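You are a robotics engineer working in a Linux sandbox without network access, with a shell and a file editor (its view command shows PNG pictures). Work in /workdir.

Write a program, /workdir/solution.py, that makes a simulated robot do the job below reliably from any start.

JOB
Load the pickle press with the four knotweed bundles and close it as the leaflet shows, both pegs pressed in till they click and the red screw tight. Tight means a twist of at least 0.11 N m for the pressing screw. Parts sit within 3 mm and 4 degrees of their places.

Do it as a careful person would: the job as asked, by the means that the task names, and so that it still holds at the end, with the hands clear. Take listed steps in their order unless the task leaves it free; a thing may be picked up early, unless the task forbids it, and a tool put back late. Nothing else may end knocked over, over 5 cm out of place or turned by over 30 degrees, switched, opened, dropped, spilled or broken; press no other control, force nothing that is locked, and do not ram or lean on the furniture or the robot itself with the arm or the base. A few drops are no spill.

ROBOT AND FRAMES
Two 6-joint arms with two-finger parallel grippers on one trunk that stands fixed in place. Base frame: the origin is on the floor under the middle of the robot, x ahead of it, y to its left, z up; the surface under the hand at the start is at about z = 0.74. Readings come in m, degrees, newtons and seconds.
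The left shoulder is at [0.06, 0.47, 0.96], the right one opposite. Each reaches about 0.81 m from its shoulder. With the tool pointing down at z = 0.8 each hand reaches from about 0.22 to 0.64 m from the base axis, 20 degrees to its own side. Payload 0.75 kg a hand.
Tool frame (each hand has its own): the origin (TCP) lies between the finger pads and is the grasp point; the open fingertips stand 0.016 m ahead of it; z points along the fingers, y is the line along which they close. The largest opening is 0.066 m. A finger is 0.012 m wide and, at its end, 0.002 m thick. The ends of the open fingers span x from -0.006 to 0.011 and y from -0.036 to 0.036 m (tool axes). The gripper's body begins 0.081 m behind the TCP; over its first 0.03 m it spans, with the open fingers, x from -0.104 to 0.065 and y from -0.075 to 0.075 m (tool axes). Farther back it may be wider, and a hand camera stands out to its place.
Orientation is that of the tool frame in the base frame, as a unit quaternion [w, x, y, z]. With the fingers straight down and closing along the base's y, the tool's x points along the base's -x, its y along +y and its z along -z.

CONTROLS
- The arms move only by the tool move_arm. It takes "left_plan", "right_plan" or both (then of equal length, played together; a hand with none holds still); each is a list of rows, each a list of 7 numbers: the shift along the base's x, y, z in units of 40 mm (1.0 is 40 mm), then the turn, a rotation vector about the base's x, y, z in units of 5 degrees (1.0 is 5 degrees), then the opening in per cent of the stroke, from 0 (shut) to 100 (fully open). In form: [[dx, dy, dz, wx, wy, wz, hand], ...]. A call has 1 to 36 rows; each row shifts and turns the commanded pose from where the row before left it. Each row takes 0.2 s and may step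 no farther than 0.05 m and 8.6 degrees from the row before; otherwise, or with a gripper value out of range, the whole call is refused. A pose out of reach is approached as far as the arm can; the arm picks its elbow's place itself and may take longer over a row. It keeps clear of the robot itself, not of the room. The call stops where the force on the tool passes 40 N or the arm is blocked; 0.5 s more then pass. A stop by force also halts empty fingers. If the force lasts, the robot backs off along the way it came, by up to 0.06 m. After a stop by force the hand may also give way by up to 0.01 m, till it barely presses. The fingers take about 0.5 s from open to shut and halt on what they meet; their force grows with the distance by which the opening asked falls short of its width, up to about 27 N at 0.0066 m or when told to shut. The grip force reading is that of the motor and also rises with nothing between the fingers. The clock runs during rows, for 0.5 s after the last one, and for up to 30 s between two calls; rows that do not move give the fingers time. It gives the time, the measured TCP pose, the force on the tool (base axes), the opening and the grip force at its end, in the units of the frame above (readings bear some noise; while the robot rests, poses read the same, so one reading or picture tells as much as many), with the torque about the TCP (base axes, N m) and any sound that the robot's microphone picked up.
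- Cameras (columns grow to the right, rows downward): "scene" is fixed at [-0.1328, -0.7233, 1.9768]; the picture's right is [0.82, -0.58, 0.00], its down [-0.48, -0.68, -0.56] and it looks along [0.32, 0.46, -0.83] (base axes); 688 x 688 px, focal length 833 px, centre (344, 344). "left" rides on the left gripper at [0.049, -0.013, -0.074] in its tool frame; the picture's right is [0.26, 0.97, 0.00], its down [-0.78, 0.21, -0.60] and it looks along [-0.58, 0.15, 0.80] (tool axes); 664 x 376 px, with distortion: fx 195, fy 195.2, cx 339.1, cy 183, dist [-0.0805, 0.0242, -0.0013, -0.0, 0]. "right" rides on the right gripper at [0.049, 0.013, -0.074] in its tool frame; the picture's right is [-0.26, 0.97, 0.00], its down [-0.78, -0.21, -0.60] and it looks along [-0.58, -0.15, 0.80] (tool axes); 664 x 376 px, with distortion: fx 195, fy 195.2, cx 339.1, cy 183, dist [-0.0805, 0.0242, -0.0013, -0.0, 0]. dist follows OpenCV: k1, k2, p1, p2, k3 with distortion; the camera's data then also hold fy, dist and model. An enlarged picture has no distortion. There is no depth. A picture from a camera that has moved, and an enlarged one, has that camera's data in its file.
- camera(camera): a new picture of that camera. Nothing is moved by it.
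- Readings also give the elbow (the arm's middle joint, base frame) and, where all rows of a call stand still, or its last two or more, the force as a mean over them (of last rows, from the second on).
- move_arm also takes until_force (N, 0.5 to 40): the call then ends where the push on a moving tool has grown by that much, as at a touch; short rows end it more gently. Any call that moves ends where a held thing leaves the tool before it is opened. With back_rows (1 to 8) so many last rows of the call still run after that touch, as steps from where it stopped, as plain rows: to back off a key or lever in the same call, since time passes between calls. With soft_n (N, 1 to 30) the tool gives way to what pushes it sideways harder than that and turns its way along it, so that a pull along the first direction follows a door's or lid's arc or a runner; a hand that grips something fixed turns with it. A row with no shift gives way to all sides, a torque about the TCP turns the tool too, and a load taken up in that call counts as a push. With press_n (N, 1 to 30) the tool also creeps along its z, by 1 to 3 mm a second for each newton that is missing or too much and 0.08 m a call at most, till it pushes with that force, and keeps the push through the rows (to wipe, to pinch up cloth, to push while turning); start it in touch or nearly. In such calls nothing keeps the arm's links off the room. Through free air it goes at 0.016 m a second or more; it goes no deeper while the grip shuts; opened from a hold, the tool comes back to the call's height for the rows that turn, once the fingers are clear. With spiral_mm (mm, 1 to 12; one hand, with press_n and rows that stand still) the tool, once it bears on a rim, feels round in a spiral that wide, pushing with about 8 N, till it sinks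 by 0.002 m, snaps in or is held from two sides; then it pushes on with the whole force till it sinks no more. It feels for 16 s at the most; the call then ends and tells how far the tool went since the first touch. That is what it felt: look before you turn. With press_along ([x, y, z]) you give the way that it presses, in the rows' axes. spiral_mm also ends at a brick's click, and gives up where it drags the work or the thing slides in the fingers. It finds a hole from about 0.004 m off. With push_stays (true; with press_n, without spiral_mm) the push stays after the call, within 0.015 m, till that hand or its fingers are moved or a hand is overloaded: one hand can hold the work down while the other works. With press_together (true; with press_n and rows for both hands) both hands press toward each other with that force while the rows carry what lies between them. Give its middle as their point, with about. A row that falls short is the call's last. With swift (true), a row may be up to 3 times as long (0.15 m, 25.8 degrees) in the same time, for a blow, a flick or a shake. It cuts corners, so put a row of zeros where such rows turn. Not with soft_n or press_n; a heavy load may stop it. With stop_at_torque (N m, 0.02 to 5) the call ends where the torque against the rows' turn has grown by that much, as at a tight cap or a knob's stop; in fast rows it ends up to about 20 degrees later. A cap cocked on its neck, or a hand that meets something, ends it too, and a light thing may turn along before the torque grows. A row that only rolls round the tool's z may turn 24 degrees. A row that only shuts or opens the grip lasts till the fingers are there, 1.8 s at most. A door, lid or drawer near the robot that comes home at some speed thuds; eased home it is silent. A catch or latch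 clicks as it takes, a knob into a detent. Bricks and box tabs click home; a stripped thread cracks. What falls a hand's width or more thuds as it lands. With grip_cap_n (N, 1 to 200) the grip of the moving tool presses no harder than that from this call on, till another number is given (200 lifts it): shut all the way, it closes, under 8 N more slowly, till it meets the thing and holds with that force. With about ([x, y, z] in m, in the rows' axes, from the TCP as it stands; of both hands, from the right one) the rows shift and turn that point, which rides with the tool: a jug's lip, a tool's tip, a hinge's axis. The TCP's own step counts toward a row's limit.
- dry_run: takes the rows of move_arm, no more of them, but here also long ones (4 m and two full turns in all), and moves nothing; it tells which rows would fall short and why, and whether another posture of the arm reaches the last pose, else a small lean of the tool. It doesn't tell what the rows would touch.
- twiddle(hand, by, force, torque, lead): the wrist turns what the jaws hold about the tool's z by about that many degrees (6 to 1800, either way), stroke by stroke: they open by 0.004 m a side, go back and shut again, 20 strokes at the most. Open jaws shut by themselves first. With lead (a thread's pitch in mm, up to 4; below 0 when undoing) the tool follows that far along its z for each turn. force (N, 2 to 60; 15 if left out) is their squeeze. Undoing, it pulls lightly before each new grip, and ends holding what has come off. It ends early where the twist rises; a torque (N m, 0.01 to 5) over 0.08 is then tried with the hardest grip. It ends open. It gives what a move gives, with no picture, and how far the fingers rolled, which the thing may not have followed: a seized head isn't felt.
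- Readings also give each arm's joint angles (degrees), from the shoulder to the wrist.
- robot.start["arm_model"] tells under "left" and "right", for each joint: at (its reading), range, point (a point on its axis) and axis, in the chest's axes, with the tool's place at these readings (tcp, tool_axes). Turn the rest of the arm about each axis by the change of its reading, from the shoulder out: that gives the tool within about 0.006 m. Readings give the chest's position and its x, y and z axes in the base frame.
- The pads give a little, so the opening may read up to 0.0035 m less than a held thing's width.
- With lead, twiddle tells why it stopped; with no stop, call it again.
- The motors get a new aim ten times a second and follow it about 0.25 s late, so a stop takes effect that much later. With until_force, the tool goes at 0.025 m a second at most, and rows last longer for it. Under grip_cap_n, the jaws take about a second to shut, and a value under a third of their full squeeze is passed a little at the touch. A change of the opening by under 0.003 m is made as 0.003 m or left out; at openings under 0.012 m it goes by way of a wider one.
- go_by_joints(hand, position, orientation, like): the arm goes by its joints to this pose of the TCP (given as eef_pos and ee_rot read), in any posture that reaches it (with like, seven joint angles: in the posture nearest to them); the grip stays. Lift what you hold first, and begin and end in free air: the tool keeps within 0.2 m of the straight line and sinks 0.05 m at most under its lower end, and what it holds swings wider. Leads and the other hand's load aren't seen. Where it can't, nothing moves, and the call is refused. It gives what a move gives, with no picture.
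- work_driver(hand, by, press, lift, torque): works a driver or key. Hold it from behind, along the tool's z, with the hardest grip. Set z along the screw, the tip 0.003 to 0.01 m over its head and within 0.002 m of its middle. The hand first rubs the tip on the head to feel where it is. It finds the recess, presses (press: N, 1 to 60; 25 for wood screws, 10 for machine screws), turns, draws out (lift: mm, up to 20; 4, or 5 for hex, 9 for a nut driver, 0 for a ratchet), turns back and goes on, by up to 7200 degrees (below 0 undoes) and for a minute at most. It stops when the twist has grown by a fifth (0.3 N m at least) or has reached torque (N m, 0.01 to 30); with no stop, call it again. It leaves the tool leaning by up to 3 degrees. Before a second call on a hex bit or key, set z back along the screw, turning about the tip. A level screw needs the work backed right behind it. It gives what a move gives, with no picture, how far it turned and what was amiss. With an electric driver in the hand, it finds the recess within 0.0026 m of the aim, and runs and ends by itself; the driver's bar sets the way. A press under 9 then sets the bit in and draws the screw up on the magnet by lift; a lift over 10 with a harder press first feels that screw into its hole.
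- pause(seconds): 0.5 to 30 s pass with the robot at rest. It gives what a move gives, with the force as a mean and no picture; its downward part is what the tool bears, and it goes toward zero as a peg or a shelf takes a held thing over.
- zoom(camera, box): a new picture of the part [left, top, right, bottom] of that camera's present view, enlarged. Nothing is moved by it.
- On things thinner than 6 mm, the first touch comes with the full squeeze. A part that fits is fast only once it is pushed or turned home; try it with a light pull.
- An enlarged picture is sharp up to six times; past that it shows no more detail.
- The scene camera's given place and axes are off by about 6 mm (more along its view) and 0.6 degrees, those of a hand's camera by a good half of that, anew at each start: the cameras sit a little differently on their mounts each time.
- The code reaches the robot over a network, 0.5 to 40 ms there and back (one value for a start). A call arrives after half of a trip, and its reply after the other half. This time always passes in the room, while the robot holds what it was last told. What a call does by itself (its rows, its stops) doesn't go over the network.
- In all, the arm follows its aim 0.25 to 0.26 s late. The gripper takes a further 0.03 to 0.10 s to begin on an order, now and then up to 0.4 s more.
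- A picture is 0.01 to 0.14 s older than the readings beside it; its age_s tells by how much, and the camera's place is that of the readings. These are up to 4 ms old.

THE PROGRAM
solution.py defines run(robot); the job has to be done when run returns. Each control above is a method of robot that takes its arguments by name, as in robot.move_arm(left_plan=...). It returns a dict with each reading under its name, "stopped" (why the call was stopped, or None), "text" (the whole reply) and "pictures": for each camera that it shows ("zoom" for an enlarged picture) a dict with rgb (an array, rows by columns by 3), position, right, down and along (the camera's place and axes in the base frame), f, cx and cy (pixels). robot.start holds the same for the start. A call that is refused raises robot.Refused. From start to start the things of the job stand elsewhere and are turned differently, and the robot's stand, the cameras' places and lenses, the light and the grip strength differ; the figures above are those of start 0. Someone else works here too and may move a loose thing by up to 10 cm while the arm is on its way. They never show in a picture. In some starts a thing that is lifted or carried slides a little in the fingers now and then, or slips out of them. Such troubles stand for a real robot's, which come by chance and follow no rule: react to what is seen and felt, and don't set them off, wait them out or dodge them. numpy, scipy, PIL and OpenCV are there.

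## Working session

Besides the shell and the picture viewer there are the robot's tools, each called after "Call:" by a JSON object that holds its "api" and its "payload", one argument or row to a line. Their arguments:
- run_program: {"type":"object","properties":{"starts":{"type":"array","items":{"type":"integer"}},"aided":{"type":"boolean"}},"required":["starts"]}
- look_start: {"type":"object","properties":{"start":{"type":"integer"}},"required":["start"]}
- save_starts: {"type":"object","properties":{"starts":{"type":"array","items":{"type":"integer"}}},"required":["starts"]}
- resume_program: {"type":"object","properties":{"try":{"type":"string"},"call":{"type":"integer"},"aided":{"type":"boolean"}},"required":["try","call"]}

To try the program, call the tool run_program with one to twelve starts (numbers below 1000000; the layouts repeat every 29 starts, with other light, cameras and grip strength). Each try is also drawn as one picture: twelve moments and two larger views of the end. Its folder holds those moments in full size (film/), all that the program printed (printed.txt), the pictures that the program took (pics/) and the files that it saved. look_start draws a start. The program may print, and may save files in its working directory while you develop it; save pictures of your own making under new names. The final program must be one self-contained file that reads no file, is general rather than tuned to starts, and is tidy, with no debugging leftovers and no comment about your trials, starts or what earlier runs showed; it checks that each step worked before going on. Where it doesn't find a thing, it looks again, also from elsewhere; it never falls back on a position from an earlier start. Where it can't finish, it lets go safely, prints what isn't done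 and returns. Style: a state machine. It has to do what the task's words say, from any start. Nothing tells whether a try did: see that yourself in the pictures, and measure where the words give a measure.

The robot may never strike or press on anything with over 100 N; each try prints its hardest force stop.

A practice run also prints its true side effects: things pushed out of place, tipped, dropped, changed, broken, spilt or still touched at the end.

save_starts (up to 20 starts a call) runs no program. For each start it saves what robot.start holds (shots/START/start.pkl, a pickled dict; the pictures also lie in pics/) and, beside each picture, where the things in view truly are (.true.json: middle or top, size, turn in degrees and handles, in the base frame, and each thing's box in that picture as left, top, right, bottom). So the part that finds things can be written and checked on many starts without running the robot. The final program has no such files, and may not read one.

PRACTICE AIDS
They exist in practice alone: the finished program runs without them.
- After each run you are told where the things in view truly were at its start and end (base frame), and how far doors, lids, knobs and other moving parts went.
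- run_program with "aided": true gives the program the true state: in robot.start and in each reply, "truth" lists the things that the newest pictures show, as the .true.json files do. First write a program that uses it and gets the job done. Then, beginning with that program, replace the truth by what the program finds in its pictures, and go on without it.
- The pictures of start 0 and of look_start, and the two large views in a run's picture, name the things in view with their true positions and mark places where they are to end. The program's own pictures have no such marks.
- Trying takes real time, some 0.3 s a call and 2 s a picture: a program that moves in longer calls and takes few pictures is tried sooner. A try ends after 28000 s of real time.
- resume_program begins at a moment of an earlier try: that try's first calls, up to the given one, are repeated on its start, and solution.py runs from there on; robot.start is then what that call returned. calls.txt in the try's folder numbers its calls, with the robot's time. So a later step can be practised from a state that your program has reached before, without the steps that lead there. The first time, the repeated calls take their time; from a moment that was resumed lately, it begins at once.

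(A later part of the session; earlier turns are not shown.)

```bash
cd /workdir; cat src/e_map.py src/f_eyes.py
```

```text
# ---------------------------------------------------------------- cameras and the map of the table

class Thing:
    """Something on the table. Its pose is relative to its carrier (a hand or another thing) if it has one."""

    def __init__(self, name, shape):
        self.name, self.shape = name, shape
        self.carrier, self.local = None, None

    @property
    def pose(self):
        return self.local if self.carrier is None else self.carrier.pose @ self.local

    @property
    def known(self):
        return self.local is not None and (self.carrier is None or self.carrier.known)


class Camera:
    """A camera whose readings are off by `local`: a turn about, and a shift of, the frame that it rides on."""

    known = True

    def __init__(self, robot, name, read):
        self.robot, self.name, self.read = robot, name, read
        self.lens = robot.start["pictures"][name]
        self.size = np.array(self.lens["rgb"].shape[1::-1])
        self.rated_mount = self.mount = inverse(read) @ camera_pose(self.lens)
        self.local = np.eye(4)

    def true(self, read):
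        return pose(self.local[:3, :3] @ read[:3, :3], read[:3, 3] + self.local[:3, 3])

    def as_read(self, poses):
        out = moved(poses, -self.local[:3, 3])
        out[..., :3, :3] = self.local[:3, :3].T @ out[..., :3, :3]
        return out

    @property
    def pose(self):
        return self.true(self.read)

    def drift(self):
        """Covariance by which its error may have changed since this was last asked."""
        return np.zeros((6, 6))

    def box_around(self, points):
        """The part of the plain picture that shows these points, or None."""
        seen = apply(inverse(self.pose @ self.mount), points)
        rays = seen[:, :2] / np.maximum(seen[:, 2:], 0.01)
        square = np.minimum((rays ** 2).sum(1, keepdims=True), 3.0)
        first, second = self.lens.get("dist", (0, 0))[:2]
        pixels = rays * (1 + first * square + second * square ** 2) * self.lens["f"] + (self.lens["cx"], self.lens["cy"])
        low, high = np.clip(pixels.min(0) - 3, 0, self.size), np.clip(pixels.max(0) + 3, 0, self.size)
        if (high - low).min() < 6:
            return None
        half = np.maximum(high - low, self.size / 6) / 2
        middle = np.clip((low + high) / 2, half, self.size - half)
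        return np.r_[middle - half, middle + half]

    def view(self, box=None):
        box = np.r_[0, 0, self.size] if box is None else box
        picture = self.robot.zoom(camera=self.name, box=[int(round(side)) for side in box])["pictures"]["zoom"]
        self.read = camera_pose(picture) @ inverse(self.rated_mount)
        return View.of(picture, self.pose @ self.mount)

    def wide_view(self):
        """The whole view at twice the plain picture's sharpness, pieced together from its quarters."""
        half = self.size // 2
        quarters = [self.view(np.r_[half * (i, j), half * (i + 1, j + 1)]) for j in (0, 1) for i in (0, 1)]
        whole = self.view()
        focal, centre, size = 2 * whole.focal, 2 * whole.centre + 0.5, 2 * whole.size
        rgb = cv2.resize(whole.rgb, size, interpolation=cv2.INTER_CUBIC)
        for part in quarters:
            scale = focal / part.focal
            placing = np.column_stack([scale * np.eye(2), centre - scale * part.centre])
            cv2.warpAffine(part.rgb, placing, size, rgb, cv2.INTER_LINEAR, cv2.BORDER_TRANSPARENT)
        return View(rgb, focal, centre, whole.camera)

    def mask(self, view, held=False):
        """Hide from a view what the robot itself covers."""


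class Hand(Camera):
    """An arm's gripper with its camera. Its pose is that of the tool."""

    def __init__(self, robot, side):
        self.arm = Arm(robot, side)
        super().__init__(robot, side, self.arm.tool)
        self.load = None
        self.last_pose = self.read

    @property
    def read(self):
        return self.arm.tool

    @read.setter
    def read(self, tool):
        self.arm.tool, self.arm.posture = tool, self.arm.postures(tool)

    def drift(self):
        distance, angle = gap(self.last_pose, self.read)
        self.last_pose = self.read
        return spread(min(12 * distance + 0.03 * angle, 4.0), min(3 * distance + 0.012 * angle, 1.2))

    def mask(self, view, held=False):
        view.hide(fingers(self.arm.width, margin=0.7) + finger_roots(self.arm.width), self.pose)
        if self.load and not held:
            view.hide([grown(piece, 2 * MM) for piece in self.load.shape.solids], self.load.pose)

    def calibrate(self):
        """Find where the camera really sits on the hand from the outline of the fingers."""
        tool, doubt, worst = np.eye(4), spread(3.5, 0.35), 1.0
        for opening in (Arm.OPEN, 0.03):
            width = self.arm.grip(opening)
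            tips = Shape(-WHITE, fingers(width, (0, 30)))
            view = self.view(self.box_around(apply(self.pose, block(20, 500 * width + 20, (-14, 24)))))
            view.camera = self.rated_mount
            heights = [shift(z=z) for z in range(-9, 10)]
            guess = Sweep(view, tips, 0.7 * MM, 0.1).peaks(heights, (X, Y), 10 * MM, points=90)[0][1]
            guess = guess if opening == Arm.OPEN else tool
            view.hide(fingers(width, (29, 64), 1.5), guess)
            fit = Fit(view, tips, tool, doubt, guess)
            tool, doubt, worst = fit.pose, fit.covariance, min(worst, fit.match)
        self.mount = inverse(tool) @ self.rated_mount
        return worst > 0.65


class Map:
    """Keeps the poses of the loose things and the cameras' errors in step with one another (a Kalman filter)."""

    def __init__(self, cameras, things):
        self.things = things
        self.slots = {item: slice(6 * i, 6 * i + 6) for i, item in enumerate([*cameras, *things])}
        self.covariance = np.zeros((6 * len(self.slots),) * 2)
        for camera in cameras:
            self.loosen(camera, spread(6, 3.5) if isinstance(camera, Hand) else spread(9, 0.7))

    def loosen(self, item, covariance):
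        self.covariance[self.slots[item], self.slots[item]] += covariance

    def _riding(self, item, point):
        """How the state moves a frame at point that is fixed to item."""
        rows = np.zeros((6, len(self.covariance)))
        rows[:, self.slots[item]] = np.eye(6)
        rows[:3, self.slots[item]][:, 3:] = np.cross(np.eye(3), point - item.pose[:3, 3]).T
        return rows

    def enter(self, thing, at, covariance, beside=None):
        """Put a thing on the map as a loose one; beside names what its pose was reckoned from."""
        slot = self.slots[thing]
        self.covariance[slot], self.covariance[:, slot] = 0, 0
        if beside is not None:
            rows = self._riding(beside, at[:3, 3])
            shared = rows @ self.covariance
            self.covariance[slot], self.covariance[:, slot] = shared, shared.T
            self.covariance[slot, slot] = shared @ rows.T
        self.loosen(thing, covariance)
        thing.carrier, thing.local = None, at

    def height_doubt(self, camera):
        """What a camera's error adds to the covariance of a guess that a thing lies flat at some height."""
        self.loosen(camera, camera.drift())
        own = self.covariance[self.slots[camera], self.slots[camera]]
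        return np.diag(np.diag(own) * [0, 0, 2, 1, 1, 0])

    def doubt(self, camera, thing):
        """Covariance of a loose thing's pose as seen from a camera, and the rows that give it."""
        self.loosen(camera, camera.drift())
        point = thing.pose[:3, 3]
        rows = self._riding(thing, point) - self._riding(camera, point)
        ray = point - (camera.pose @ camera.mount)[:3, 3]
        flaws = spread(0.15 + 1.0 * norm(ray), 0.3)
        flaws[:3, :3] += np.outer(ray, ray) * 0.006 ** 2
        return rows @ self.covariance @ rows.T + flaws, rows

    def absorb(self, fit, prior, rows):
        gain = self.covariance @ rows.T @ np.linalg.inv(prior)
        change = gain @ fit.twist
        self.covariance -= gain @ (prior - fit.covariance) @ gain.T
        self.covariance = (self.covariance + self.covariance.T) / 2
        for item, slot in self.slots.items():
            if item.local is not None and getattr(item, "carrier", None) is None:
                item.local = nudged(item.local, change[slot])


# ---------------------------------------------------------------- finding things

WORK_AREA = np.array([[0.16, -0.68], [0.86, 0.72]])
BOARDS = (BUNDLE_BOARD, PRESS_BOARD)


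def looks_like(view, shape, at):
    """Whether the colours within an outline are those of the shape, as against the surroundings."""
    inner = view.colour(shape, at)
    if len(inner) < 20:
        return False
    if shape in (GRID, PLATE):
        light = inner.mean(1)
        slotted = np.mean(light < np.percentile(light, 80) - 0.3) > 0.12
        return slotted == (shape is GRID)
    return True


class Eyes:
    """Takes pictures of things and keeps the map up to date."""

    def __init__(self, cameras, things):
        self.things = things
        self.map = Map(cameras, things)

    def support(self, points):
        """Height of the table or board under each point."""
        heights = np.full(len(points), TABLE)
        for board in self.things:
            if board.shape in BOARDS and board.known:
                over = (abs(apply(inverse(board.pose), points)[:, :2]) < board.shape.boxes[0, 1, :2]).all(1)
                heights[over] = BOARD_TOP
        return heights

    def resting(self, shape, at, level=True):
        """The pose of a thing that lies about there, and the covariance of that guess."""
        heights = np.array([TABLE])
        if shape not in (*BOARDS, LEAFLET):
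            heights = self.support(apply(at, grown(shape.points, 3 * MM)))
        at = moved(at, UP * (heights.mean() + shape.rest[2, 3] - at[2, 3]))
        lean = 6 if shape.radius < 0.06 else 2.5
        if level and np.ptp(heights) == 0:
            return at, spread((60, 60, 0.6), (0.4, 0.4, 30)) + spread(0, (0, 0, 7 * (shape is SCREW)), at)
        return at, spread((60, 60, 5), (lean, lean, 30))

    def _clear(self, camera, view, thing):
        camera.mask(view, held=thing.carrier is camera)
        view.blockers = [(other.pose, other.shape.opaque) for other in self.things
                         if other.known and other is not thing and other.shape not in BOARDS
                         and other.carrier is not camera]
        return view

    def measure(self, camera, thing, expected, prior, span, swing, frame=np.eye(3)):
        """Fit a thing in a close picture, seeking within span (m) and swing (degrees) in the frame's xy plane."""
        shape, (first, second, normal) = thing.shape, np.transpose(frame[:3, :3])
        points = apply(expected, shape.points)
        margin = span + 0.5 * np.radians(swing) * shape.radius + 2 * MM
        box = camera.box_around(np.vstack([points + margin * way for way in (first, -first, second, -second)]))
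        if box is None:
            return None
        view = camera.view(box)
        expected = thing.pose if thing.carrier is camera else expected
        distance = norm(expected[:3, 3] - view.camera[:3, 3])
        view = self._clear(camera, view.coarser(distance / shape.grain), thing)
        step = max(span / 12, 2 * distance / view.focal)
        count = int(np.radians(swing) * shape.radius / (2 * step))
        poses = [turned(expected, normal, angle) for angle in np.linspace(-swing, swing, 2 * count + 3)[1:-1]]
        guess = Sweep(view, shape, step, distance).peaks(poses, (first, second), span)[0][1]
        fit = Fit(view, shape, expected, prior, guess)
        fit.view = view
        return fit

    @staticmethod
    def convincing(fit, least=0.55):
        return fit is not None and fit.match >= least + 0.8 * max(0.25 - fit.shown, 0) and fit.shown >= 0.06 and fit.surprise < 6

    def observe(self, camera, thing):
        """Look for a loose thing where the map has it, and correct the map. Tells whether it is there."""
        for _ in range(2):
            prior, rows = self.map.doubt(camera, thing)
            span = np.clip(3 * np.sqrt(np.linalg.eigvalsh(prior[:2, :2])[-1]), 3 * MM, 0.05)
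            swing = np.clip(3 * np.degrees(np.sqrt(prior[5, 5])), 1, 25)
            fit = self.measure(camera, thing, thing.pose, prior, span, swing)
            if not self.convincing(fit):
                return False
            self.map.absorb(fit, prior, rows)
            if span < 0.4 * thing.shape.radius:
                break
        return True

    def inspect(self, camera, thing, likely, possible, frame):
        """Measure a carried or seated thing anew. Its likely and possible deviations are (mm, degrees) in a frame."""
        expected = thing.pose
        fit = self.measure(camera, thing, expected, spread(*possible, frame),
                           2.5 * max(possible[0]) * MM, 2.5 * possible[1][2], frame)
        if fit is not None:
            near = Fit(fit.view, thing.shape, expected, spread(*likely, frame))
            fit = near if near.match > fit.match - 0.15 else fit
        if not self.convincing(fit):
            return False
        thing.local = inverse(thing.carrier.pose) @ fit.pose
        return True

    def best_outlook(self, hand, thing, tools, costs):
        """The tool pose from which a hand sees most of a thing, less the poses' costs."""
        focal = hand.lens["f"] / 2.1
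        view = View(np.zeros((*hand.size[::-1] // 2, 3), np.uint8), focal, hand.size / 4, hand.pose @ hand.mount)
        self._clear(hand, view, thing)
        merits = []
        for tool, cost in zip(tools, costs):
            view.camera = tool @ hand.mount
            shown, whole = (len(view.outline(thing.shape, thing.pose, 3, whole)[0]) for whole in (False, True))
            merits.append(min(shown / max(whole, 1), 0.85) - cost)
        return tools[int(np.argmax(merits))]

    def candidates(self, view, shape, area):
        """Likely poses (score, pose) of a shape lying within an area, the best first."""
        eye = view.camera[:3, 3]
        cell = np.clip(0.3 * (eye[2] - TABLE), 0.06, 0.36)
        step = max(2 * MM, shape.radius / (36 if shape is TUB else 22))
        yaws = np.arange(0, shape.period, min(np.degrees(2 * step / shape.radius), 12))
        counts = np.ceil((area[1] - area[0]) / cell).astype(int)
        half = (area[1] - area[0]) / counts / 2
        sweeps, found = {}, []
        for index in np.ndindex(*counts):
            middle = np.r_[area[0] + (2 * np.array(index) + 1) * half, TABLE + 4 * MM]
            seen = apply(inverse(view.camera), middle)
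            if seen[2] < 0.04 or not view.inside(view.pixels(seen), -cell * view.focal / seen[2] / 2):
                continue
            band = round(2 * np.log2(seen[2]))
            if band not in sweeps:
                sweeps[band] = Sweep(view, shape, step, 2 ** (band / 2))
            poses = [moved(spin(UP, yaw) @ shape.rest, middle) for yaw in yaws]
            found += sweeps[band].peaks(poses, (X, Y), half.max(), 4, 24 if shape.radius < 0.06 else 48)
        return sorted((peak for peak in found if peak[0] > 0.28), key=lambda peak: -peak[0])

    def _taken(self, shape, at):
        return any(other.known and other.shape is shape and box_distance(other.pose, shape.boxes, at[:3, 3]) < 3 * MM
                   for other in self.things)

    def confirm(self, camera, thing, at):
        """Take a close look at a candidate, and put the thing on the map if that is what it is."""
        shape = thing.shape
        expected, prior = self.resting(shape, at)
        prior = prior + self.map.height_doubt(camera)
        fit = self.measure(camera, thing, expected, prior, 8 * MM + 0.08 * shape.radius, 15 if shape.radius < 0.06 else 4)
        if fit is None:
            return False
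        options = [(fit.match + 0.1, fit, True)]
        for level, flip in [(False, 0)] + [(True, 180)] * (shape is PRESS_BOARD):
            expected, prior = self.resting(shape, turned(fit.pose, UP, flip), level)
            other = Fit(fit.view, shape, expected, prior + self.map.height_doubt(camera), turned(fit.pose, UP, flip))
            options.append((other.match + 0.1 * level, other, level))
        _, best, level = max(options, key=lambda option: option[0])
        if not (self.convincing(best, 0.62) and best.shown > 0.4 and looks_like(fit.view, shape, best.pose)):
            return False
        if self._taken(shape, best.pose):
            return False
        flat = moved(spin(UP, yaw_of(best.pose)) @ shape.rest, best.pose[:3, 3])
        self.map.enter(thing, *self.resting(shape, flat, level))
        prior, rows = self.map.doubt(camera, thing)
        self.map.absorb(Fit(fit.view, shape, thing.pose, prior, best.pose), prior, rows)
        return True

    def search(self, camera, things, area=WORK_AREA):
        """Look over an area for things whose places are not known. Tells whether all were found."""
        view = camera.wide_view()
        camera.mask(view)
        for shape in dict.fromkeys(thing.shape for thing in things):
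            missing = [thing for thing in things if thing.shape is shape and not thing.known]
            view.blockers = [(other.pose, other.shape.opaque) for other in self.things
                             if other.known and other.shape is LEAFLET]
            tried = []
            for _, at in self.candidates(view, shape, area) if missing else []:
                spot = at[:3, 3]
                if self._taken(shape, at) or view.blocked(spot[None])[0] or any(norm(spot - p) < 0.015 for p in tried):
                    continue
                tried.append(spot)
                if self.confirm(camera, missing[0], at):
                    missing.pop(0)
                if not missing or len(tried) >= 8:
                    break
        return all(thing.known for thing in things)
```

```bash
cd /workdir; cat src/g_planner.py src/h_skills.py
```

```text
# ---------------------------------------------------------------- grasps and ways

DOWN = spin(Y, 180)


class Grasp:
    """A way to hold a shape: the tool's pose in the shape's frame, the width held and the opening to come with.

    The fingers pinch at spot (mm), back mm from their tips. They start out pointing down and closing along
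    the shape's y; yaw turns them, roll tips them sideways and lean swings them about their closing line.
    cost tells how ill the grasp suits fitting the thing into the press.
    """

    def __init__(self, spot, back, width, opening, yaw=0, lean=0, roll=0, cost=0.0):
        self.tool = (shift(*spot) @ spin(UP, yaw) @ DOWN @ spin(X, roll) @ spin(Y, lean)
                     @ shift(-2.6, 0, back - 16))
        self.width, self.opening, self.cost = width * MM, opening * MM, cost
        self.yaw, self.lean, self.roll = yaw, lean, roll


def flat_grasps(spot, back, width, opening, yaws):
    return [Grasp(spot, back, width, opening, yaw, lean) for yaw in yaws for lean in range(-45, 46, 9)]


def knob_grasps(height, width):
    """On a round knob. With the fingers closing lengthwise the camera sees both ends of the tub."""
    return [Grasp((0, 0, height), 6, width, width + 18, yaw, lean, cost=1.5 * np.cos(np.radians(yaw)) ** 2)
            for yaw in range(0, 360, 30) for lean in range(-45, 46, 9)]


def bundle_grasps():
    """Across the middle, tipped sideways onto the flats; or upright, in the middle or off it."""
    grasps = []
    for yaw in (90, -90):
        for lean in range(-48, 49, 8):
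            grasps += [Grasp((0, 0, 0), 5.5, 28.4, 35, yaw, lean, roll) for roll in (-23, 23)]
            grasps += [Grasp((0, y, 0), 5.5, 30, 42, yaw, lean) for y in (-31, 0, 31)]
    return grasps


def head_grasps(width, opening, yaws, back):
    """On the head of a peg or screw. Only with a lean below zero does the camera see the stem's tip go in."""
    leans = {0: 0.0, -48: 0.2, -51: 0.1, -54: 0.0, -57: 0.1, -60: 0.3, -63: 0.6, -66: 1.0}
    leans.update({lean: np.inf for lean in (-135, -120, -105, -90, -75, 45, 60, 75, 90, 105, 120, 135)})
    return [Grasp((0, 0, 0), back, width, opening, yaw, lean, cost=cost) for yaw in yaws for lean, cost in leans.items()]


GRASPS = {
    TUB: [grasp for y in (-52, 52) for grasp in flat_grasps((0, y, 58), 12, 4, 26, (0, 180))],
    GRID: flat_grasps((0, 0, 19), 8, 12, 32, (90, -90)),
    PLATE: knob_grasps(14.5, 28),
    LID: knob_grasps(19.5, 38),
    BUNDLE: bundle_grasps(),
    PEG: head_grasps(20, 34, (0, 180), 4),
    SCREW: head_grasps(56, 66, (90, -90), 5),
}
RELEASE = 4 * MM


def lattice(piece, spacing):
    """Points on the surface of a piece with eight corners in the order that block gives them."""
    corners = piece.reshape(2, 2, 2, 3)
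    counts = [int(norm(np.diff(corners, axis=axis)).max() / spacing) + 2 for axis in range(3)]
    shares = np.stack(np.meshgrid(*[np.linspace(0, 1, count) for count in counts]), -1).reshape(-1, 3)
    shares = shares[((shares == 0) | (shares == 1)).any(1)]
    weights = np.stack([1 - shares, shares], 1)
    return np.einsum("ni,nj,nk,ijkd->nd", weights[..., 0], weights[..., 1], weights[..., 2], corners)


HAND_BODY = [block(24, 75, (-125, -81)), block((-104, 65), 30, (-111, -81)),
             block((-135, 65), 36, (-160, -111)), block(45, 45, (-230, -160))]
HAND_POINTS = np.vstack([lattice(piece, 22 * MM) for piece in HAND_BODY])
BODY_MARGIN = 5 * MM


def finger_points(opening):
    pieces = [piece.reshape(2, 2, 2, 3).swapaxes(0, 2) for piece in fingers(opening, (0, 24))]
    coarse = [piece.reshape(2, 2, 2, 3) for piece in fingers(opening, (24, 56))] + finger_roots(opening)
    return np.vstack([lattice(piece, 6 * MM) for piece in pieces] + [lattice(piece, 12 * MM) for piece in coarse])


def shape_points(shape):
    return np.vstack([lattice(block(*box.T / MM), 15 * MM) for box in shape.boxes])


def stalk_distance(at, points):
    """Distance from points to a bundle."""
    local = apply(inverse(at), points.reshape(-1, 3)).reshape(points.shape)
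    across = np.max([abs(local[..., 0] * np.cos(a) + local[..., 2] * np.sin(a))
                     for a in np.radians((30, 90, 150))], axis=0)
    return np.maximum(np.maximum(across - 13.7 * MM, norm(local[..., ::2]) - 15 * MM), abs(local[..., 1]) - 45 * MM)


class Room:
    """What the hands have to keep clear of: the table and some shapes at their poses."""

    def __init__(self, obstacles):
        self.obstacles = obstacles

    def distance(self, points):
        """The least distance of each set of points (the last but one axis) from anything."""
        nearest = points[..., 2] - TABLE
        for shape, at in self.obstacles:
            close = norm(points - at[:3, 3]) < shape.radius + 0.04
            if close.any():
                found = (stalk_distance(at, points[close]) if shape is BUNDLE
                         else box_distance(at, shape.boxes, points[close]))
                nearest[close] = np.minimum(nearest[close], found)
        return nearest.min(-1)

    def clearance(self, tools, opening, load=None):
        """The least gap at each of some tool poses; load holds the points of a held thing in the tool frame."""
        points = finger_points(opening) if load is None else np.vstack([finger_points(opening), load])
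        return np.minimum(self.distance(apply(tools, points)), self.distance(apply(tools, HAND_POINTS)) - BODY_MARGIN)


def backed(tools, mm):
    return tools @ shift(z=-mm)


def raised(tools, mm):
    return moved(tools, UP * mm * MM)


def strain(hand, tools, lift=30):
    """How awkward some tool poses and the ways to them are for an arm; infinite where it cannot do them."""
    postures = hand.arm.postures(hand.as_read(np.stack([tools, backed(tools, 45), raised(tools, lift)])))
    slack = hand.arm.slack(postures).min(0)
    swing = np.nan_to_num(np.ptp(postures, axis=0).max(-1), nan=99)
    cost = 3 * np.exp(-np.maximum(slack, 0) / 8) + (angle_between(tools[..., :3, 2], -UP) / 45) ** 2
    return np.where((slack > 0) & (swing < 45), cost, np.inf)


def crowding(gaps):
    return np.where(gaps > -1.5 * MM, 2 * np.exp(-np.maximum(gaps, -2 * MM) / (2.5 * MM)), np.inf)


def pick_cost(room, tool, grasp):
    return crowding(room.clearance(np.array([backed(tool, mm) for mm in (0, 10, 25)]), grasp.opening).min())


def place_cost(room, tool, grasp):
    held = room.clearance(np.array([raised(tool, mm) for mm in (0, 15, 35)]), grasp.width)
    freed = room.clearance(np.array([backed(tool, mm) for mm in (0, 12, 30)]), grasp.width + RELEASE)
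    return crowding(min(held.min(), freed.min() + 1.5 * MM))


class Plan:
    """One hand takes a thing with a grasp and puts it at a goal pose."""

    def __init__(self, hand, grasp, goal, cost):
        self.hand, self.grasp, self.goal, self.cost = hand, grasp, goal, cost


def cheapest(bounds, extra, limit=400):
    """The index with the least sum of a cheap bound and a dear extra cost, and that sum."""
    best, least = None, np.inf
    for flat in np.argsort(bounds, axis=None)[:limit]:
        index = np.unravel_index(flat, bounds.shape)
        if not bounds[index] < least - 0.1:
            break
        cost = bounds[index] + extra(*index)
        if cost < least:
            best, least = index, cost
    return best, least


def pick_costs(room, hands, shape, at):
    """The cost, for each hand and grasp, of taking a shape from where it is."""
    grasps = GRASPS[shape]
    tools = at @ np.array([grasp.tool for grasp in grasps])
    costs = np.array([strain(hand, tools) for hand in hands])
    for index in np.flatnonzero(np.isfinite(costs).any(0)):
        costs[:, index] += pick_cost(room, tools[index], grasps[index])
    return costs


def plan_move(room, hands, shape, takes, goals, lift=30, surcharge=0.0):
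    """The best plan to put a shape at one of the goals, given the costs of taking it; None if there is none."""
    grasps = GRASPS[shape]
    tools = np.array([grasp.tool for grasp in grasps])
    puts = np.array([strain(hand, goals[:, None] @ tools, lift) for hand in hands])
    bounds = takes[:, None] + puts + surcharge
    index, cost = cheapest(bounds, lambda _, goal, g: place_cost(room, goals[goal] @ tools[g], grasps[g]))
    return index and Plan(hands[index[0]], grasps[index[2]], goals[index[1]], cost)


def free_way(room, hand, target, load=None):
    """Postures that lead a hand to a target pose clear of everything, as low as that allows."""
    arm = hand.arm
    start, goal = arm.goal, arm.postures(hand.as_read(target))
    if arm.slack(goal) < -5:
        raise Setback(f"the {arm.side} arm cannot reach there")
    ends = arm.poses(np.array([start, goal]))
    opening = max(arm.width, arm.opening)
    needed = min(14 * MM, room.clearance(np.array([hand.true(end) for end in ends]), opening, load).min() - MM)
    inward = unit((arm.shoulder - ends[:, :3, 3]) * [1, 1, 0])
    for lift, pull in [(None, 0)] + [(lift, pull) for lift in (0, 0.025, 0.05, 0.09, 0.15) for pull in (0, 0.06, 0.14)]:
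        corners = [start, goal]
        if lift is not None:
            rise = ends[:, 2, 3].max() + lift - ends[:, 2, 3]
            corners[1:1] = arm.postures(moved(ends, rise[:, None] * UP + pull * inward))
            if arm.slack(np.array(corners[1:3])).min() < -5:
                continue
        path = np.vstack([np.linspace(a, b, int((abs(b - a) * [3, 3, 2, 1, 1, 0.7]).max() / 7) + 2)
                          for a, b in zip(corners, corners[1:])])
        if room.clearance(np.array([hand.true(tool) for tool in arm.poses(path)]), opening, load).min() >= needed:
            return corners[1:]
    raise Setback(f"the {arm.side} hand has no free way")


# ---------------------------------------------------------------- handling things

class Worker:
    """Finds, takes, carries and sets down the things on the table."""

    def __init__(self, robot, things):
        self.robot, self.things = robot, things
        self.hands = [Hand(robot, side) for side in ("left", "right")]
        self.scene = Camera(robot, "scene", camera_pose(robot.start["pictures"]["scene"]))
        self.eyes = Eyes([self.scene, *self.hands], things)
        self.map = self.eyes.map
        self.parked = set()

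    def room(self, *ignored):
        return Room([(thing.shape, thing.pose) for thing in self.things
                     if thing.known and thing not in ignored and not isinstance(thing.carrier, Hand)])

    # -- moving

    def check(self, hand, got_through):
        """Make sure after a move that it was not stopped and that the load is still there."""
        load = hand.load
        if load and hand.arm.width < hand.grasp.width - 6 * MM - 0.1 * hand.grasp.width * (load.shape is not TUB):
            self.lose(hand)
            raise Setback(f"the {load.name} slipped out of the fingers")
        if not got_through:
            raise Setback(f"the {hand.name} arm was stopped: {hand.arm.reply['stopped']}")

    def lose(self, hand):
        hand.load.carrier, hand.load.local, hand.load = None, None, None

    def travel(self, hand, target):
        load = hand.load and apply(hand.load.local, shape_points(hand.load.shape))
        self.parked.discard(hand)
        corners = free_way(self.room(), hand, target, load)
        self.check(hand, hand.arm.follow(corners + corners[-1:] * 2))

    def line(self, hand, target, **guards):
        self.check(hand, hand.arm.line(hand.as_read(target), **guards))

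    def settle(self, hand, start, target, **limits):
        hand.arm.settle(hand.as_read(start), hand.as_read(target), **limits)
        self.check(hand, True)

    def stroke(self, hand, start, target):
        self.check(hand, hand.arm.stroke(hand.as_read(start), hand.as_read(target)))

    def park(self, hand):
        """Fold an arm back, off the table and out of the scene camera's way."""
        if hand not in self.parked:
            inward = -np.sign(hand.arm.shoulder[1])
            rest = moved(spin(UP, 80 * inward) @ DOWN, hand.arm.shoulder + [0.03, 0.23 * inward, 0.04])
            self.travel(hand, hand.true(rest))
            self.parked.add(hand)

    def use(self, hand):
        for other in self.hands:
            if other is not hand:
                self.park(other)

    def outlook(self, hand, thing, near, toll=2.0):
        """A free pose about a working pose from which a hand sees a thing well; toll weighs its distance."""
        across = unit(near[:3, 1] * [1, 1, 0])
        offsets = np.array([up * UP + side * across + ahead * np.cross(UP, across) for up in (0, 0.03, 0.07, 0.12)
                            for side in (-0.1, -0.05, 0, 0.05, 0.1) for ahead in (-0.12, -0.08, -0.04, 0, 0.04, 0.08, 0.12)])
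        tools = moved(np.repeat(near[None], len(offsets), 0), offsets)
        load = hand.load and apply(hand.load.local, shape_points(hand.load.shape))
        fit = hand.arm.slack(hand.arm.postures(hand.as_read(tools))) > -2
        fit[fit] = self.room().clearance(tools[fit], max(hand.arm.width, hand.arm.opening), load) > 6 * MM
        if not fit.any():
            raise Setback(f"the {hand.name} hand has nowhere to look from")
        return self.eyes.best_outlook(hand, thing, tools[fit], toll * norm(offsets[fit]))

    # -- finding

    def find(self, things):
        """Look for things: with the scene camera, then from the hands."""
        missing = [thing for thing in things if not thing.known]
        if not missing:
            return True
        for hand in self.hands:
            self.park(hand)
        return self.eyes.search(self.scene, missing)

    def look(self, hand, thing):
        """See a loose thing from where a hand is. If it is no longer in its place, look round for it."""
        if self.eyes.observe(hand, thing):
            return
        middle = thing.pose[:2, 3]
        thing.local = None
        self.eyes.search(hand, [thing], np.array([middle - 0.13, middle + 0.13]))
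        raise Setback(f"the {thing.name} is not where it was")

    # -- taking and letting go

    def take(self, plan, thing):
        """Pick a thing up as planned, and see how it lies in the fingers."""
        hand, grasp = plan.hand, plan.grasp
        self.use(hand)
        hand.arm.grip(grasp.opening)

        def tool(back):
            return backed(thing.pose @ grasp.tool, back)

        self.travel(hand, self.outlook(hand, thing, tool(70), 1.5))
        self.look(hand, thing)
        self.travel(hand, tool(45))
        self.settle(hand, tool(45), tool(28), within=2 * MM, tries=2)
        self.look(hand, thing)
        self.settle(hand, tool(32), tool(18), within=MM, tries=4)
        self.line(hand, tool(0))
        if norm(hand.arm.lag()) > 4 * MM:
            self.line(hand, tool(45))
            raise Setback(f"the fingers met something on the way to the {thing.name}")
        self.eyes.observe(hand, thing)
        seen = inverse(hand.pose) @ thing.pose
        width = hand.arm.grip(0)
        if not -4.5 * MM < width - grasp.width < 4 * MM or width < 0.5 * MM:
            hand.arm.grip(grasp.opening)
            self.line(hand, tool(45))
            self.map.loosen(thing, spread((8, 8, 1), (2, 2, 10)))
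            raise Setback(f"the fingers did not close on the {thing.name} as they should")
        planned = inverse(grasp.tool)
        thing.carrier, thing.local = hand, nudged(planned, twist_to(planned, seen) * [1, 0, 1, 0, 1, 0])
        hand.load, hand.grasp = thing, grasp
        self.line(hand, raised(hand.pose, 25))

    def inspect_load(self, hand, play=0.25):
        """See how the load lies in the fingers; play (mm) is how well that is known if it has not slid."""
        self.check(hand, True)
        likely = (play, play, play), (play, play, 0.7 * play)
        possible = (4, 4, 0.7), (1.5, 1.5, 7)
        return self.eyes.inspect(hand, hand.load, likely, possible, hand.pose @ spin(X, 90))

    def lower(self, hand, target, heights, give=3.5):
        """Go down through some heights (mm) over a tool pose till something holds the hand up. Tells its height."""
        for height in heights:
            self.line(hand, raised(target, height))
            if -hand.arm.lag()[2] > give * MM:
                break
        return (hand.pose[2, 3] - target[2, 3]) / MM

    def let_go(self, hand, carrier=None):
        """Open the fingers, draw them back, and leave the load on the map, loose or with a carrier."""
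        thing, tool = hand.load, hand.pose
        at = thing.pose
        hand.load = None
        if carrier is None:
            self.map.enter(thing, at, spread((3, 3, 1.5), (2, 2, 4)), beside=hand)
        else:
            thing.carrier, thing.local = carrier, inverse(carrier.pose) @ at
        hand.arm.grip(hand.grasp.width + RELEASE)
        self.line(hand, backed(tool, 45))
```

```bash
cd /workdir; cat dev/hook.py dev/x2.py dev/build.py dev/base.py dev/mont.py
```

```text
"""development logging: wraps robot and some methods; exec'd in the solution's namespace"""
import os, time, pickle
np.set_printoptions(precision=2,suppress=True,linewidth=170)
class Dev:
    truth={}; keys=set(); n=0; calls=0; clock=0; log=None; keep=True; t0=time.time()
def say(*a):
    if Dev.log is None: Dev.log=open('dev.txt','w')
    print('[%d %.0f]'%(Dev.calls,Dev.clock),*a,file=Dev.log,flush=True)
KIND={'pickle press tub':TUB,'drain grid':GRID,'pressing plate':PLATE,'pickle press lid':LID,'knotweed bundle':BUNDLE,'locking peg':PEG,'pressing screw':SCREW,'knotweed bundle board':BUNDLE_BOARD,'pickle press board':PRESS_BOARD,'pickle press leaflet':LEAFLET}
def truth_pose(t):
    sh=KIND[t['name']]; R=spin(UP,t['yaw'])
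    if t['tilt']>45 and sh is not BUNDLE: R=R@spin(X,t['tilt'])
    T=moved(R,np.array(t['centre']))
    if sh is BUNDLE or (sh is PEG and t['tilt']>45): return T
    if sh is PEG: return T@shift(z=8)
    if sh is SCREW: return T@shift(z=15.5)
    return T@shift(z=-t['size'][2]*500)
def versus(shape,at):
    c=[truth_pose(t) for t in Dev.truth.get(shape,[])]
    if not c: return ''
    T=min(c,key=lambda T:norm(T[:3,3]-at[:3,3])); p=at@shift(z=-8) if shape is PEG and T[2,2]>.99 and at[2,2]<.5 else at
    return 'err %s yaw %.1f'%(((p[:3,3]-T[:3,3])*1000).round(1),(yaw_of(at)-yaw_of(T)+90)%180-90)
class Spy:
    def __init__(s,r): s.r=r; s.start=r.start; s.Refused=r.Refused; s.take(r.start)
    def take(s,r):
        Dev.clock=r.get('clock',Dev.clock); new={}
        for t in r.get('truth') or []:
            if t['name'] in KIND: new.setdefault(KIND[t['name']],[]).append(t)
        for k,v in new.items():
            old=[o for o in Dev.truth.get(k,[]) if all(norm(np.subtract(o['centre'],t['centre']))>.015 for t in v)]
            Dev.truth[k]=(v+old)[:{BUNDLE:4,PEG:2}.get(k,1)]
        if r.get('stopped'): say('STOP',r['stopped'])
        for k in r:
            if k not in Dev.keys and 'times' not in k: Dev.keys.add(k); Dev.calls and say('KEY',k,str(r[k])[:200])
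        for l in r.get('text','').split('\n'):
            if any(x in l.lower() for x in ('sound','click','thud','crack','micro','hear')): say('SOUND',l[:200])
        return r
    def __getattr__(s,n):
        def f(**k):
            r=getattr(s.r,n)(**k); Dev.calls+=1; return s.take(r)
        return f
def snap(view,items,tag):
    im=view.rgb[...,::-1].copy()
    im[(view.hidden>0)&((np.add.outer(np.arange(im.shape[0]),np.arange(im.shape[1]))%12)==0)]=(160,60,0)
    for sh,T,col in items:
        P,n,hole=view.outline(sh,T,4)
        for x,y in np.round(view.pixels(P)).astype(int): im[y:y+2,x:x+1]=col
    os.makedirs('v',exist_ok=True); cv2.imwrite('v/%04d_%s.jpg'%(Dev.calls,tag.replace(' ','_')),im,[1,88])
def wrap_method(cls,name,after):
    old=getattr(cls,name)
    def new(self,*a,**k):
        r=old(self,*a,**k); after(self,r,*a,**k); return r
    setattr(cls,name,new)
def _m(self,fit,camera,thing,expected,prior,span,swing,*a,**k):
    if fit is None: return say(' measure',camera.name,thing.name,'not in view')
    say(' measure %s %s span %.0f/%.0f match %.2f shown %.2f surp %.1f'%(camera.name,thing.name,span*1000,swing,fit.match,fit.shown,fit.surprise),(fit.twist*np.r_[[1000]*3,[57.3]*3]).round(1),versus(thing.shape,fit.pose))
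    if Dev.keep: snap(fit.view,[(thing.shape,expected,(0,200,255)),(thing.shape,fit.pose,(0,0,255))],camera.name+'_'+thing.name)
wrap_method(Eyes,'measure',_m)
wrap_method(Eyes,'confirm',lambda s,r,cam,t,at: say('confirm',t.name,r,at[:3,3].round(3)))
wrap_method(Eyes,'candidates',lambda s,r,*a: say('cands',np.array([x[0] for x in r[:8]]),'t %.0f'%(time.time()-Dev.t0)))
wrap_method(Hand,'calibrate',lambda s,r: say('calib',s.name,r,(twist_to(s.rated_mount,s.mount)*np.r_[[1000]*3,[57.3]*3]).round(2)))
_SH={n:v for n,v in list(globals().items()) if isinstance(v,Shape)}
def checkpoint(obj,tag):
    class P(pickle.Pickler):
        def persistent_id(s,o):
            if isinstance(o,Spy): return 'robot'
            if isinstance(o,Shape): return [n for n,v in _SH.items() if v is o][0]
    with open('ck_%s_%d.pkl'%(tag,Dev.calls),'wb') as f: P(f).dump((obj,Dev.calls,Dev.truth))
def restore(robot,path):
    class U(pickle.Unpickler):
        def persistent_load(s,p): return robot if p=='robot' else _SH[p]
    obj,Dev.calls,Dev.truth=U(open(path,'rb')).load(); return obj
def rel(tub,t):
    T=inverse(tub.pose)@t.pose
    return '%s yaw %.1f tilt %.1f'%((T[:3,3]*1000).round(1),(yaw_of(T)+90)%180-90,angle_between(T[:3,2],UP))
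def _tw(a,b): return (twist_to(a,b)*np.r_[[1000]*3,[57.3]*3]).round(1)
wrap_method(Arm,'grip',lambda s,r,o: say('grip',s.side,'%.1f -> %.1f'%(o*1000,r*1000),s.reply[s.side+'_grasp_force']))
wrap_method(Worker,'line',lambda s,r,h,t,**k: say('line',h.name,h.pose[:3,3].round(4)*1000,'lag',(h.arm.lag()*1000).round(1),'F',h.arm.force,'w %.1f'%(h.arm.width*1000)))
wrap_method(Worker,'stroke',lambda s,r,h,*a,**k: say('stroke',h.name,'lag',(h.arm.lag()*1000).round(1),'F',h.arm.force))
wrap_method(Worker,'settle',lambda s,r,h,*a,**k: say('settle',h.name,'lag',(h.arm.lag()*1000).round(1),'trim',h.arm.trim.round(1)))
wrap_method(Worker,'travel',lambda s,r,h,t: say('travel',h.name,t[:3,3].round(3),'q',h.arm.posture.round(),'bias',_tw(np.eye(4),h.local)))
wrap_method(Worker,'take',lambda s,r,p,t: say('TOOK',t.name,p.hand.name,'yaw lean roll',p.grasp.yaw,p.grasp.lean,p.grasp.roll,'cost %.1f'%p.cost))
wrap_method(Worker,'inspect_load',lambda s,r,h,*a: say('inhand',r,_tw(inverse(h.grasp.tool),h.load.local)))
def photo(w,name,at,r=.12,tag='photo'):
    cam=w.scene if name=='scene' else [h for h in w.hands if h.name==name][0]
    b=cam.box_around(at+block(1000*r,1000*r,500*r))
    if b is not None: snap(cam.view(b),[],tag)
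def all_things():
    return [Thing(n,s) for n,s in [('leaflet',LEAFLET),('bboard',BUNDLE_BOARD),('pboard',PRESS_BOARD),('tub',TUB),('lid',LID),('grid',GRID),('plate',PLATE),('screw',SCREW)]+[('bundle%d'%i,BUNDLE) for i in range(4)]+[('peg%d'%i,PEG) for i in range(2)]]
def insert(w,t,seat0,entry,drops=(0,)):
    tub=w.N['tub']; room=w.room(t)
    seats=np.array([shift(z=d)@seat0@spin(UP,a) for d in drops for a in (0,180)])
    sur=np.array([g.cost for g in GRASPS[t.shape]])+np.repeat(drops,2)[:,None]*.12
    p=plan_move(room,w.hands,t.shape,pick_costs(room,w.hands,t.shape,t.pose),tub.pose@seats,entry+20,sur)
    if p is None: say('NO PLAN',t.name); return False
    h=p.hand; seat=inverse(tub.pose)@p.goal; drop=(seat[2,3]-seat0[2,3])*1000; entry-=drop; say('drop %.0f'%drop,inverse(p.grasp.tool)[:3,3].round(3))
    w.take(p,t); w.inspect_load(h,.7)
    tgt=lambda mm=0: raised(tub.pose@seat@inverse(t.local),mm)
    w.travel(h,w.outlook(h,tub,tgt(entry+12))); w.inspect_load(h); w.look(h,tub)
    w.travel(h,tgt(entry+20)); w.settle(h,tgt(entry+20),tgt(entry+6),tries=1); say(w.eyes.observe(h,tub))
    w.settle(h,tgt(entry+20),tgt(entry+6))
    say(w.lower(h,tgt(),[x for x in (40,20,10,4) if x<entry]+([0] if drop>0 else [0,-3,-6]),2.5)); say('held',rel(tub,t)); photo(w,h.name,t.pose[:3,3],.1); photo(w,'scene',t.pose[:3,3],.1)
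    w.let_go(h,tub); t.local[2,3]=seat0[2,3]
    w.travel(h,w.outlook(h,t,h.pose)); say(w.eyes.observe(h,tub))
    w.eyes.inspect(h,t,((2,2,.7),(1,1,2)),((3,3,3),(3,3,4)),tub.pose); say('PLACED',t.name,rel(tub,t))
    return True
def run(robot):
    robot=Spy(robot); w=restore(robot,'/workdir/runs/017_start4/ck_grid_95.pkl'); w.N=N={t.name:t for t in w.things}; N['grid'].local[2,3]=.004
    left=[N['bundle%d'%i] for i in (3,1,0,2)]
    for x in (60.5,-60.5,23,-23):
        for t in left:
            if insert(w,t,shift(x,0,21.7),60,(3,6,9,14)): left.remove(t); break
    h=w.hands[0]; tub=N['tub']; w.travel(h,w.outlook(h,tub,raised(h.pose,30))); w.eyes.observe(h,tub)
    for t in w.things:
        if t.carrier is tub: w.eyes.inspect(h,t,((2,2,.7),(1,1,2)),((3,3,3),(3,3,4)),tub.pose); say('FINAL',t.name,rel(tub,t))
    checkpoint(w,'bundles')
    insert(w,N['plate'],shift(z=35.4),31); checkpoint(w,'plate')
import glob,sys
src=''.join(open(f).read() for f in sorted(glob.glob('/workdir/src/?_*.py')))
if 'final' in sys.argv: open('/workdir/solution.py','w').write(src)
else:
    open('/workdir/dev/sol.py','w').write(src+'\n\n'+open('/workdir/dev/hook.py').read())
    exp=[a for a in sys.argv[1:] if a.endswith('.py')]
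    open('/workdir/solution.py','w').write("import sys; sys.path.insert(0,'/workdir/dev')\nfrom sol import *\n"+(open(exp[0]).read() if exp else 'run=dev_run\n'))
"""loads the src modules into one namespace for offline tests"""
import glob, sys, pickle, time
sys.path.insert(0,'/workdir/dev')
def load(upto='z',ns=None):
    for f in sorted(glob.glob('/workdir/src/?_*.py')):
        if f.split('/')[-1][0]<=upto: exec(compile(open(f).read(),f,'exec'),ns)
load('z',globals())
np.set_printoptions(precision=2,suppress=True,linewidth=170)
from mont import mont
from truths import th
KIND={'pickle press tub':TUB,'drain grid':GRID,'pressing plate':PLATE,'pickle press lid':LID,'knotweed bundle':BUNDLE,'locking peg':PEG,'pressing screw':SCREW,'knotweed bundle board':BUNDLE_BOARD,'pickle press board':PRESS_BOARD,'pickle press leaflet':LEAFLET}
def truth_pose(t):
    sh=KIND[t['name']]; R=spin(UP,t['yaw'])
    if t['tilt']>45 and sh is not BUNDLE: R=R@spin(X,t['tilt'])
    T=moved(R,np.array(t['centre']))
    if sh is BUNDLE: return T
    if sh is PEG: return T@shift(z=8)
    if sh is SCREW: return T@shift(z=15.5)
    return T@shift(z=-t['size'][2]*500)
def draw(v,items,im=None,col=(0,0,255),sp=3):
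    im=v.rgb[...,::-1].copy() if im is None else im
    for sh,T in items:
        P,n,hole=v.outline(sh,T,sp)
        for x,y in np.round(v.pixels(P)).astype(int): im[y,x]=col
    return im
import sys, cv2, numpy as np
def mont(files, cols, scale=1.0, out='/workdir/dev/m.png', labels=None):
    ims=[]
    for i,f in enumerate(files):
        im=cv2.imread(f) if isinstance(f,str) else f.copy()
        if scale!=1: im=cv2.resize(im,None,fx=scale,fy=scale,interpolation=cv2.INTER_AREA if scale<1 else cv2.INTER_CUBIC)
        if labels: cv2.putText(im,str(labels[i]),(4,16),cv2.FONT_HERSHEY_SIMPLEX,0.55,(0,255,255),2)
        ims.append(im)
    h=max(i.shape[0] for i in ims); w=max(i.shape[1] for i in ims)
    rows=(len(ims)+cols-1)//cols
    M=np.zeros((rows*h,cols*w,3),np.uint8)
    for i,im in enumerate(ims):
        r,c=divmod(i,cols); M[r*h:r*h+im.shape[0],c*w:c*w+im.shape[1]]=im
    cv2.imwrite(out,M)
if __name__=='__main__':
    import os
    fs=sys.argv[3:]
    mont(fs,int(sys.argv[1]),float(sys.argv[2]),labels=[os.path.basename(f)[:-4] for f in fs])
```

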